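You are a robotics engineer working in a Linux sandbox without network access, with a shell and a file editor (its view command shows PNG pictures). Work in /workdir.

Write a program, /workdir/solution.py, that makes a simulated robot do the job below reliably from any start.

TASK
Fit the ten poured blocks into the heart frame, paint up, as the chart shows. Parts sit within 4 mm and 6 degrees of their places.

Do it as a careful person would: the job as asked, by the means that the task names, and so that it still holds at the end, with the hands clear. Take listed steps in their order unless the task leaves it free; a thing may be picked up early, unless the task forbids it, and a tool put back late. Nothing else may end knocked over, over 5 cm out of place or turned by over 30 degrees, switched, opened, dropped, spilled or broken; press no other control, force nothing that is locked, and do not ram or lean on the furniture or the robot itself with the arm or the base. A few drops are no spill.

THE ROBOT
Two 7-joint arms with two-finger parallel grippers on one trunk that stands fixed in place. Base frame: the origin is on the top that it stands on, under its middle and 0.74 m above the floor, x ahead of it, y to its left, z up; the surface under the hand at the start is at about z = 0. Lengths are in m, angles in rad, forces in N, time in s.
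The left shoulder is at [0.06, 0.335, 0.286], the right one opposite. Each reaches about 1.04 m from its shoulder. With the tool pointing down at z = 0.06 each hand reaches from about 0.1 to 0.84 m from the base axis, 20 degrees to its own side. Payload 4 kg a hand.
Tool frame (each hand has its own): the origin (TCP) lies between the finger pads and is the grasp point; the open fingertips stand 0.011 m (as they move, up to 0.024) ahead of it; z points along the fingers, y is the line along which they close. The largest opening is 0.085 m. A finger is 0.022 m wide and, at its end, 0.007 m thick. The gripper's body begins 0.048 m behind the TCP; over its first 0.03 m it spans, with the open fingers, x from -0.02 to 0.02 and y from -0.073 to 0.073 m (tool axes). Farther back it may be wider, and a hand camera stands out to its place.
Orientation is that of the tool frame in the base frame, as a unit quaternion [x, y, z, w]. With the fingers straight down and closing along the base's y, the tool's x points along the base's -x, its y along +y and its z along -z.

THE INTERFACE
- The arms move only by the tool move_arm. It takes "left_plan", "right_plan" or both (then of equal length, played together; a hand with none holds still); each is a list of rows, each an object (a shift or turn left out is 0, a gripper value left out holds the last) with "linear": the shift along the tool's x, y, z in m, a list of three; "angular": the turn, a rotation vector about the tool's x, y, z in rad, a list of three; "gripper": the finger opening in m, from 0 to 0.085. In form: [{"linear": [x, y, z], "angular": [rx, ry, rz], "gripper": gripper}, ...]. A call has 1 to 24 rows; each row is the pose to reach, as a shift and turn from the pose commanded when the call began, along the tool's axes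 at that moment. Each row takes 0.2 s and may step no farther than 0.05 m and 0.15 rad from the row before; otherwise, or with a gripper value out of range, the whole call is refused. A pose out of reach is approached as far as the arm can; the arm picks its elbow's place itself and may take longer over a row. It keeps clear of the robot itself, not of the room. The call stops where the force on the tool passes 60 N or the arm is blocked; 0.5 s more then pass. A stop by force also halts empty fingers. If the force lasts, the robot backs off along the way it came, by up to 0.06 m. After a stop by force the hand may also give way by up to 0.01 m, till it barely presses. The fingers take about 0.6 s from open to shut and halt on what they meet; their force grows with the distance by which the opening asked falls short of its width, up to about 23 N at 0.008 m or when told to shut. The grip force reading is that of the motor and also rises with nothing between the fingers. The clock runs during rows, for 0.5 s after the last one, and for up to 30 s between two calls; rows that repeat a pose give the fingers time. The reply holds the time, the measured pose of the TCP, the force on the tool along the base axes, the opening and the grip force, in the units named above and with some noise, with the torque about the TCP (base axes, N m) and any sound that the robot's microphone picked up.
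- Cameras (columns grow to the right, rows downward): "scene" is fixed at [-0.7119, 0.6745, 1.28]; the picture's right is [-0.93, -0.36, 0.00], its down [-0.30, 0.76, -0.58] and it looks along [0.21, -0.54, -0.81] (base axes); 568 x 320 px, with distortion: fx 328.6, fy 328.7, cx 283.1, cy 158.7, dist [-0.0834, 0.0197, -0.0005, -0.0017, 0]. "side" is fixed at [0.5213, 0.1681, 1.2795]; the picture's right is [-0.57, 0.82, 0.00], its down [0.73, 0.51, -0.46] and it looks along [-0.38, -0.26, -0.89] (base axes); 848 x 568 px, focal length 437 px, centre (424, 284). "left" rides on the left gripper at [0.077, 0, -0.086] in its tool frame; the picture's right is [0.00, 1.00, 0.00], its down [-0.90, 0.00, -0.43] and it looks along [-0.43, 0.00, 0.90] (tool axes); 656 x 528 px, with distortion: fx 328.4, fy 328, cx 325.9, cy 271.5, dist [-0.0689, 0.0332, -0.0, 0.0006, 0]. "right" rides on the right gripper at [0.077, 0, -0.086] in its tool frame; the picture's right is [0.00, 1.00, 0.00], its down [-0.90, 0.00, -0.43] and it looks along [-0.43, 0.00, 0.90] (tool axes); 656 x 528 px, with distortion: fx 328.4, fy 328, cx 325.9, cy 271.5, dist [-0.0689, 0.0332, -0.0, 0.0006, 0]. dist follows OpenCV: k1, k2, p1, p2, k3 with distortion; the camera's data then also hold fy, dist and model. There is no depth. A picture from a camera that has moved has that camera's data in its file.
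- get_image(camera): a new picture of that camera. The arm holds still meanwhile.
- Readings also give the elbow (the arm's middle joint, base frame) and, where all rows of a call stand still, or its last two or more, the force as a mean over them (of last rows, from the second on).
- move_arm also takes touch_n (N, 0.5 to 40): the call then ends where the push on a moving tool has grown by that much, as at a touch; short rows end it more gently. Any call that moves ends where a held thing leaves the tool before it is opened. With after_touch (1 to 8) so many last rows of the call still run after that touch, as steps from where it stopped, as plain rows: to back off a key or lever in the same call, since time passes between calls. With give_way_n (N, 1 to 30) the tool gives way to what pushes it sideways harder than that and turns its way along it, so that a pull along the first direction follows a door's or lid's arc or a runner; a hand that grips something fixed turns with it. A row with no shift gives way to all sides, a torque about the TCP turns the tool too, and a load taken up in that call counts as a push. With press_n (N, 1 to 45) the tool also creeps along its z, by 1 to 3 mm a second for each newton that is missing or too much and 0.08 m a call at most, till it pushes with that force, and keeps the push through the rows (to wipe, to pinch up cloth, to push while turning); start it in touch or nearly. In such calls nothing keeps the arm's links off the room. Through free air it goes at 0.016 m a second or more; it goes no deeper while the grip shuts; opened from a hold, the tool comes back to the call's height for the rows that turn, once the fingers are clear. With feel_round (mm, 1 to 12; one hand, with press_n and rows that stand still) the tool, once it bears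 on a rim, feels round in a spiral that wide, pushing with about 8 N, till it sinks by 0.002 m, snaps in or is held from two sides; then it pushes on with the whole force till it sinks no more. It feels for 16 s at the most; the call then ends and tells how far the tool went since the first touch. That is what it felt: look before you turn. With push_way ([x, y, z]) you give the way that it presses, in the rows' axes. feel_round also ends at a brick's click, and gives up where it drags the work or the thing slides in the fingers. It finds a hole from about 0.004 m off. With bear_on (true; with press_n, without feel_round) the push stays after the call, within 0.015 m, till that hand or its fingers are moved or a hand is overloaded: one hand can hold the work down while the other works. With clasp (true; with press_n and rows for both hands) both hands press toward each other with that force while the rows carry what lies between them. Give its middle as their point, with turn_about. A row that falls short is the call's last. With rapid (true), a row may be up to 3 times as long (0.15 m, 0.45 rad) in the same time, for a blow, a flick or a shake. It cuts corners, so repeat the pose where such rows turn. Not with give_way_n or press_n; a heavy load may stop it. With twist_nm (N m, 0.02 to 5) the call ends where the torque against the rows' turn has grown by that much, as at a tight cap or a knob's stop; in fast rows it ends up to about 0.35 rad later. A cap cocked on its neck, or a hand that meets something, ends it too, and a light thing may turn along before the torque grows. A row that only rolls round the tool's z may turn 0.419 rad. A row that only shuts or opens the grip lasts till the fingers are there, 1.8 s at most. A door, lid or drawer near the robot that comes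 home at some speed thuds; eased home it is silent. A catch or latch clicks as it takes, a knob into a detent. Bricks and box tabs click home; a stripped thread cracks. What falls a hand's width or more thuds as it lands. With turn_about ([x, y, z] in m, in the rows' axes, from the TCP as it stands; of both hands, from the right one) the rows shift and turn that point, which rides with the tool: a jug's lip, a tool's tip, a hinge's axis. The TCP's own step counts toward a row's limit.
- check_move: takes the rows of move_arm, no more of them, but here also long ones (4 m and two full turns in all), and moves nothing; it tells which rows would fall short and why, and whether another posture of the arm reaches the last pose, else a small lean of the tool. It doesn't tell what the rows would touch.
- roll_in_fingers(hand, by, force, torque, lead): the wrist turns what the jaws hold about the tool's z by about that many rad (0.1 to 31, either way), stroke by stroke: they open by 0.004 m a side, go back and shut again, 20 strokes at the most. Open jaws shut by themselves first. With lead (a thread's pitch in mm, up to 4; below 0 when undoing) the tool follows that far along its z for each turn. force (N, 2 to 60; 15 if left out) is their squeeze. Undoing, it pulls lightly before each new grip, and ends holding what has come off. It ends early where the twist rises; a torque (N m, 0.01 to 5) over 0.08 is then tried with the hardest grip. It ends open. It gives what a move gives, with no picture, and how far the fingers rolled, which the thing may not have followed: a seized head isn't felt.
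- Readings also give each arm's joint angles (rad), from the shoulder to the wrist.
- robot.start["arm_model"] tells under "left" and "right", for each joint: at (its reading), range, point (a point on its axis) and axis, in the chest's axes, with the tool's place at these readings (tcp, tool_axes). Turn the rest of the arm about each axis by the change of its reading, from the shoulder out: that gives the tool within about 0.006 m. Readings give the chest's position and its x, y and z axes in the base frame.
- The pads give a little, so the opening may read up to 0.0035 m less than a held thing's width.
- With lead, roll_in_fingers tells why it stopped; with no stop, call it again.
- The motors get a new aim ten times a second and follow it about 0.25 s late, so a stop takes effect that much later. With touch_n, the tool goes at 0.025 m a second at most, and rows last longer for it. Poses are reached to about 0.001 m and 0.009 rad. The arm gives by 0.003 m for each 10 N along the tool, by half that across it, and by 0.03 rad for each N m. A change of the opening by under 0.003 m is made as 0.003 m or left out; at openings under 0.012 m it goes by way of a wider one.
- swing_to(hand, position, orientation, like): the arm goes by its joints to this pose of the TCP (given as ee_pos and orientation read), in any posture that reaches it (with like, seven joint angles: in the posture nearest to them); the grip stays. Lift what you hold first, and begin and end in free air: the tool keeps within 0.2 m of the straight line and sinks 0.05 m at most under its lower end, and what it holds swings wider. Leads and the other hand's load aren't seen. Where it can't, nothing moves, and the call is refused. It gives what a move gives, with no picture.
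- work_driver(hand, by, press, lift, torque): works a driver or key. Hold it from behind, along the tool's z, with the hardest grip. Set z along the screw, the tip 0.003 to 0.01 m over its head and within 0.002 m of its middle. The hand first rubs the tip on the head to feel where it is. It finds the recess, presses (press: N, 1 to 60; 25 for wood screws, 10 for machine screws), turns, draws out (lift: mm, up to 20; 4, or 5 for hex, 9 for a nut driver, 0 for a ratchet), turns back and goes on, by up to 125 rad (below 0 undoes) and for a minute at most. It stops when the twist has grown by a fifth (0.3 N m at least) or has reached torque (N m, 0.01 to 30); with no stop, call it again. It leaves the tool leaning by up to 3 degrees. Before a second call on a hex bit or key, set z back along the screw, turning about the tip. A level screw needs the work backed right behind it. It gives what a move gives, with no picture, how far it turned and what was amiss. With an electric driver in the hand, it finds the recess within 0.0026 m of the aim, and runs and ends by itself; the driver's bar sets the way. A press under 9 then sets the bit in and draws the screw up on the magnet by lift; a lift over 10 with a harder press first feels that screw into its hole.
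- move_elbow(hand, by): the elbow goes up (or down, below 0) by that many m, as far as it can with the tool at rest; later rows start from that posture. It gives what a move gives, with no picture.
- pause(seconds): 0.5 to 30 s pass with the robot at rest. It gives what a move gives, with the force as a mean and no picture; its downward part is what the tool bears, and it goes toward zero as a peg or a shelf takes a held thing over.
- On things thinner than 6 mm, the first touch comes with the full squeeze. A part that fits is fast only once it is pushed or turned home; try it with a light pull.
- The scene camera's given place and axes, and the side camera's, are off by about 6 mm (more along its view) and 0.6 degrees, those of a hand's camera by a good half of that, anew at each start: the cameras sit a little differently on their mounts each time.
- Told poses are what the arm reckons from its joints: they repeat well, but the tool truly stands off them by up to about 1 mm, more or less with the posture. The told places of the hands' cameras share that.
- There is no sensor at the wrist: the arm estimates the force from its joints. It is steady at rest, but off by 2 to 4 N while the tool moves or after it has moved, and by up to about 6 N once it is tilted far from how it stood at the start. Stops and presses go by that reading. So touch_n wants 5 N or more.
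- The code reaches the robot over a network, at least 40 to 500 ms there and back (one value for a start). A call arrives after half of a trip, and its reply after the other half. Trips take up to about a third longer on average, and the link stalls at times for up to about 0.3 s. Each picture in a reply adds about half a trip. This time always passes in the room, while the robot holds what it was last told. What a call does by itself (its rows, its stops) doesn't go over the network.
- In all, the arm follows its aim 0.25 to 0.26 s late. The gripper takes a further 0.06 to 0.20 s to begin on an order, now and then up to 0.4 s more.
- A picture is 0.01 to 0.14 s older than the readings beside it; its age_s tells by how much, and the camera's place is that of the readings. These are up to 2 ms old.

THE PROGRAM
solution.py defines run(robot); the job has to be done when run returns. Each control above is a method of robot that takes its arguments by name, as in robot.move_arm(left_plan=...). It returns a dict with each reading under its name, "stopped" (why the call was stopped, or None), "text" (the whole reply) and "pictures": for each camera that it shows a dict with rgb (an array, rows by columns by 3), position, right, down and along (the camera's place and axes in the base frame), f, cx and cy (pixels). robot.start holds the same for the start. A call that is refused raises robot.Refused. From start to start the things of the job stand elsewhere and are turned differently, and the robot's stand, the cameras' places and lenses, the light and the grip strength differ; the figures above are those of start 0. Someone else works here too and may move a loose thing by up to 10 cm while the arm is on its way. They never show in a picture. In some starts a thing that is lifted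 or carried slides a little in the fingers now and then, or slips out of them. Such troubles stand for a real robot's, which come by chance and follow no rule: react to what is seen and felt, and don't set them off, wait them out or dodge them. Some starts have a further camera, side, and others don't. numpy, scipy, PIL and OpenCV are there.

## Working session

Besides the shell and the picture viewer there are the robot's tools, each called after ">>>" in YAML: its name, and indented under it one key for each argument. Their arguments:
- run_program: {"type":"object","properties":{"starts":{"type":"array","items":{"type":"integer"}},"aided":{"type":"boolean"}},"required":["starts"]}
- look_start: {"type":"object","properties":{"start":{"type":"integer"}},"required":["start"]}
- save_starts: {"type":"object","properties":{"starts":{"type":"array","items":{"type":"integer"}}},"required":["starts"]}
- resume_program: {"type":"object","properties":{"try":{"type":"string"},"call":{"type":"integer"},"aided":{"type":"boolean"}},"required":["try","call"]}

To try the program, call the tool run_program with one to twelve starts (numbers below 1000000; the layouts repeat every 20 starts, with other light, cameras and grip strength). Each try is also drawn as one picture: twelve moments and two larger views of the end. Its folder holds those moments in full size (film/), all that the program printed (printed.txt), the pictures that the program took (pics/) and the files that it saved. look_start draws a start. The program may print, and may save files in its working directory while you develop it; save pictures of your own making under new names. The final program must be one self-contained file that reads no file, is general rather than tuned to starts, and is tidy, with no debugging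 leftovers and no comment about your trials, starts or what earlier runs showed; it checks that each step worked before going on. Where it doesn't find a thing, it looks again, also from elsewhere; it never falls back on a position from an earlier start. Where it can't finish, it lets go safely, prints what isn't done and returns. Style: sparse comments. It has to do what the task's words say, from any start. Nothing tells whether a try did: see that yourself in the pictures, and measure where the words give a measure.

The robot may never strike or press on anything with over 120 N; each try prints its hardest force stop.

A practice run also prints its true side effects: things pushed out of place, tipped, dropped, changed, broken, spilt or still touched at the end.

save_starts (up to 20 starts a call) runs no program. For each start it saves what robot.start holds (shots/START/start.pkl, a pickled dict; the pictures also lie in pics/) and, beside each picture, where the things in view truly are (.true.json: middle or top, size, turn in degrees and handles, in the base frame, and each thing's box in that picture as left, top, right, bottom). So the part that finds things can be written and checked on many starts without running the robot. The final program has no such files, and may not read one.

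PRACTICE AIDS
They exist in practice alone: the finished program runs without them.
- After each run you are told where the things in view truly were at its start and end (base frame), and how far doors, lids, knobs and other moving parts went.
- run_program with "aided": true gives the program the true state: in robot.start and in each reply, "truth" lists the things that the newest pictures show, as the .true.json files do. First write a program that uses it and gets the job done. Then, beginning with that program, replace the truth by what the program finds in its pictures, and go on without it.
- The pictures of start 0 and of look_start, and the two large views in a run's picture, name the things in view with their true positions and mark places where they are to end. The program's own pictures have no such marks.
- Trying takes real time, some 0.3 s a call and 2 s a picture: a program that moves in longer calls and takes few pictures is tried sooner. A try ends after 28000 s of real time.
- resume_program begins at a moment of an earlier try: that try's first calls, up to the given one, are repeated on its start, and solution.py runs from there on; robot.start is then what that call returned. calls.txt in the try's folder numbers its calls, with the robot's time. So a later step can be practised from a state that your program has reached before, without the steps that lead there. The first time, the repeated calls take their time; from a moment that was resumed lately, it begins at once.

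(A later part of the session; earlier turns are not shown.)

```bash
cd /workdir && cat dev/chk.py
```

```text
import sys, numpy as np
sys.path.insert(0,'/workdir/dev')
import src as S
B={b.name:b for b in (S.Block(*p) for p in S.PIECES)}
order=["left low block","lower left medium block","middle left medium block","upper left medium block","lower tall block","upper tall block","lower right medium block","middle right medium block","upper right medium block","right low block"]
nom=np.array([B[n].home[:2,3]+(B[n].outline.min(0)+B[n].outline.max(0))/2 for n in order])*1000
for line in sys.stdin:
    v=line.split()
    if not v: continue
    s=v[0]; a=np.array(v[1:],float).reshape(-1,3)
    f=a[0]; t=np.radians(f[2]); R=np.array([[np.cos(t),-np.sin(t)],[np.sin(t),np.cos(t)]])
    loc=(a[1:,:2]-f[:2])@R
    d=np.linalg.norm(loc-nom,axis=1); dt=(a[1:,2]-f[2]+180)%360-180
    print(s,'max shift %.1f mm, max turn %d deg'%(d.max(),abs(dt).max()),np.round(d,1))
```

```bash
cd /workdir && python3 dev/chk.py <<'E'
510 387 -201 -87 409 -127 -87 356 -166 -87 406 -163 -87 444 -161 -87 354 -204 -87 425 -198 -88 360 -240 -86 406 -237 -86 446 -235 -87 417 -272 -87
511 384 -79 -90 409 -6 -90 355 -42 -89 405 -42 -90 443 -42 -90 350 -79 -89 422 -78 -90 355 -115 -90 400 -116 -90 440 -115 -90 410 -151 -89
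512 374 -228 -93 404 -157 -93 347 -189 -94 398 -192 -93 435 -194 -93 339 -226 -93 412 -230 -93 342 -263 -93 388 -266 -93 428 -268 -93 395 -302 -93
513 383 -136 5 308 -117 5 348 -168 5 344 -117 6 341 -79 6 386 -170 5 379 -98 6 422 -162 6 418 -116 6 414 -77 6 452 -104 6
514 268 -148 -88 290 -74 -88 238 -112 -88 289 -110 -88 326 -108 -88 234 -150 -88 306 -147 -88 240 -186 -87 287 -184 -87 326 -182 -88 297 -219 -87
515 368 -100 -90 394 -28 -91 340 -63 -90 390 -63 -91 427 -63 -91 333 -100 -90 406 -100 -90 338 -137 -90 385 -137 -90 425 -137 -91 393 -173 -90
516 354 -175 -83 371 -100 -84 321 -142 -83 371 -136 -84 408 -132 -84 321 -179 -83 391 -171 -83 328 -216 -83 375 -210 -83 414 -205 -83 388 -244 -83
517 308 -201 4 235 -181 3 273 -232 3 271 -181 3 268 -144 3 310 -236 4 306 -163 3 347 -228 3 344 -182 4 341 -142 3 379 -171 4
518 405 -11 85 373 -81 85 430 -50 85 380 -46 84 343 -43 85 438 -15 85 367 -7 85 438 24 85 392 28 86 352 31 85 386 64 85
519 321 -121 -168 396 -130 -168 351 -85 -168 361 -136 -169 369 -172 -168 314 -88 -168 329 -158 -168 280 -99 -168 289 -145 -168 298 -184 -168 256 -161 -168
E
for r in 026 027 028; do echo $r; cat runs/${r}_start*/printed.txt | sed 's/^[a-z ]*block: //' | sort | uniq -c; done
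python3 - <<'E'
from PIL import Image
ims=[Image.open(f'/workdir/runs/028_start{s}/film.png').crop((640,600,1280,1000)).resize((480,300)) for s in range(510,520)]
W=Image.new('RGB',(480*3,300*4))
for i,m in enumerate(ims): W.paste(m,(480*(i%3),300*(i//3)))
W.save('/workdir/v/ends028.png')
E
md5sum solution.py
```

```text
510 max shift 2.2 mm, max turn 1 deg [1.5 0.9 1.3 1.3 1.4 1.6 2.2 2.  2.  1.4]
511 max shift 1.6 mm, max turn 1 deg [1.6 1.3 1.3 1.3 0.2 1.5 1.3 1.4 0.5 0.9]
512 max shift 1.8 mm, max turn 1 deg [1.4 1.8 1.8 1.5 1.3 1.1 0.9 1.6 1.5 1.5]
513 max shift 2.1 mm, max turn 1 deg [1.7 2.  1.9 2.1 0.3 1.5 1.3 1.6 0.5 0.6]
514 max shift 2.4 mm, max turn 1 deg [1.9 1.4 1.9 2.3 0.9 1.2 1.6 2.4 1.2 1.3]
515 max shift 2.0 mm, max turn 1 deg [0.9 1.8 1.5 1.3 1.2 1.1 1.3 2.  1.9 1.6]
516 max shift 1.9 mm, max turn 1 deg [1.2 1.2 1.  0.4 0.6 0.6 1.9 1.9 1.4 1.2]
517 max shift 1.8 mm, max turn 1 deg [0.3 1.6 1.4 1.  1.3 1.3 1.5 1.8 1.6 1.6]
518 max shift 2.2 mm, max turn 1 deg [1.2 1.3 1.5 1.6 1.2 1.5 2.1 2.2 1.7 1.7]
519 max shift 1.8 mm, max turn 1 deg [0.9 1.2 1.8 1.3 0.1 1.  0.3 1.4 1.2 0.6]
026
     10 All ten blocks are in their places.
      1 the block is not where it was
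      5 the lift was cut short
      4 the move was cut short
027
     10 All ten blocks are in their places.
      2 the block has been moved
      3 the fingers did not close on the block's faces
      5 the lift was cut short
      6 the move was cut short
028
     10 All ten blocks are in their places.
      2 the block has been moved
      2 the block is not where it was
      1 the block sits badly in the fingers
      1 the fingers did not close on the block's faces
      3 the lift was cut short
      3 the move was cut short
361b32d2f9a8bc6d172318942e58c1a2  solution.py
```

View /workdir/v/ends028.png

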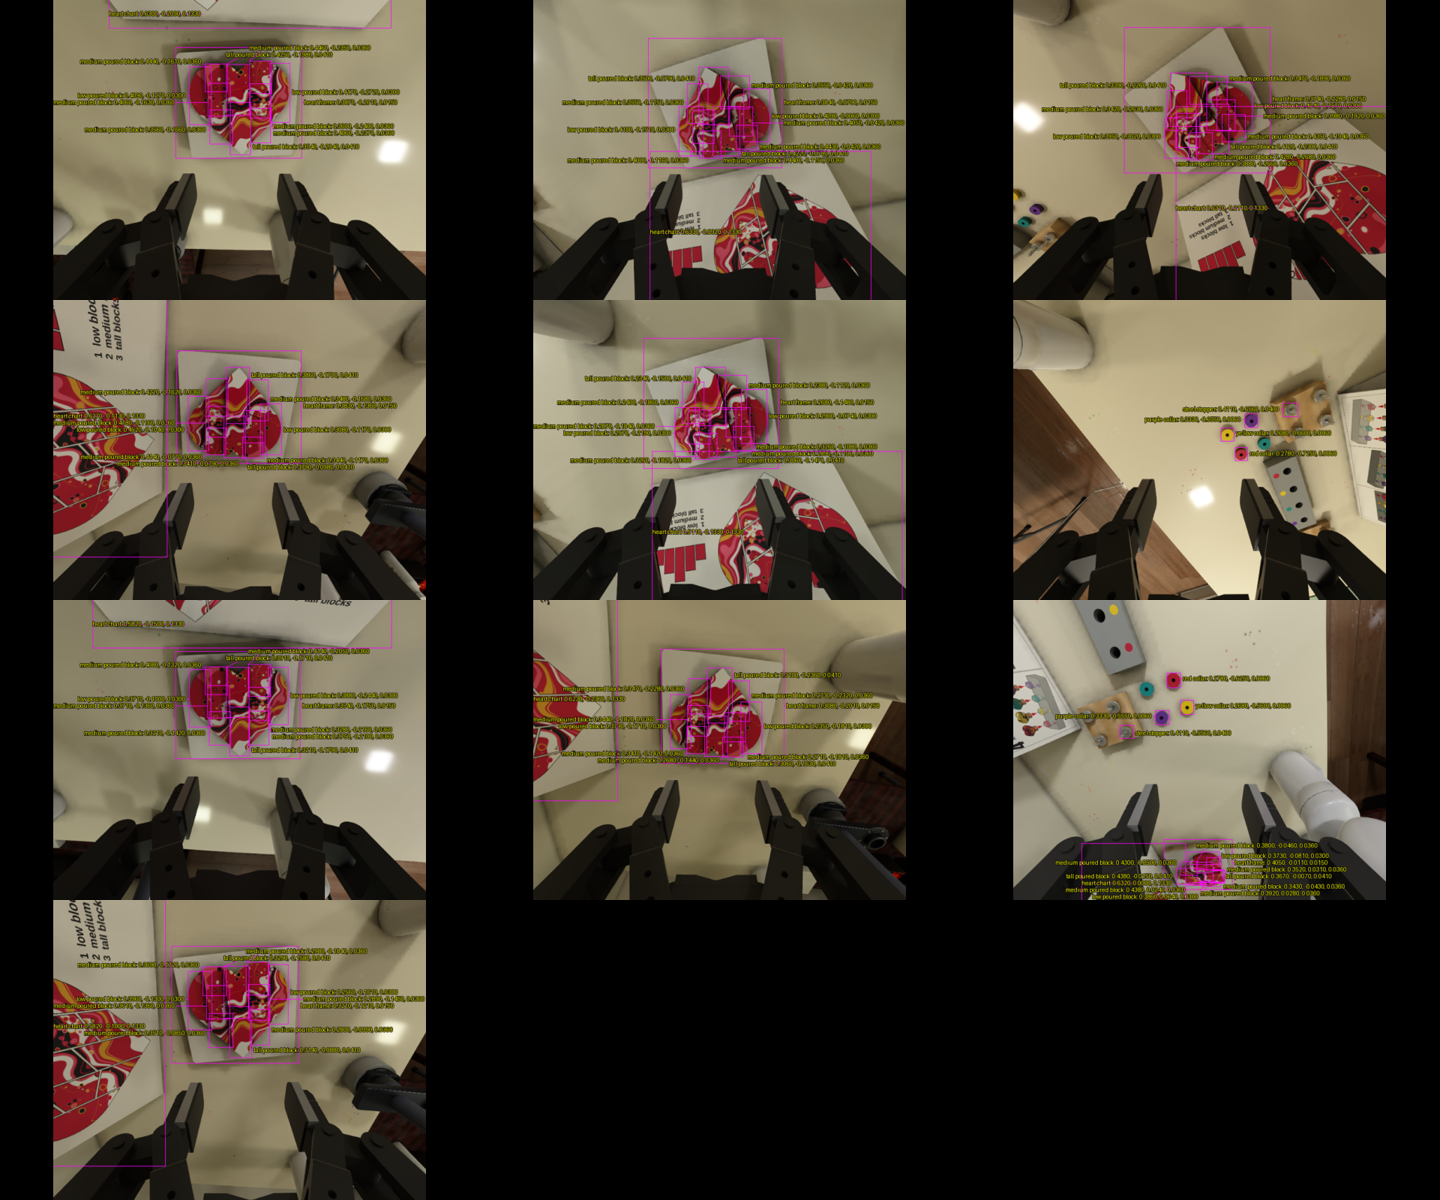

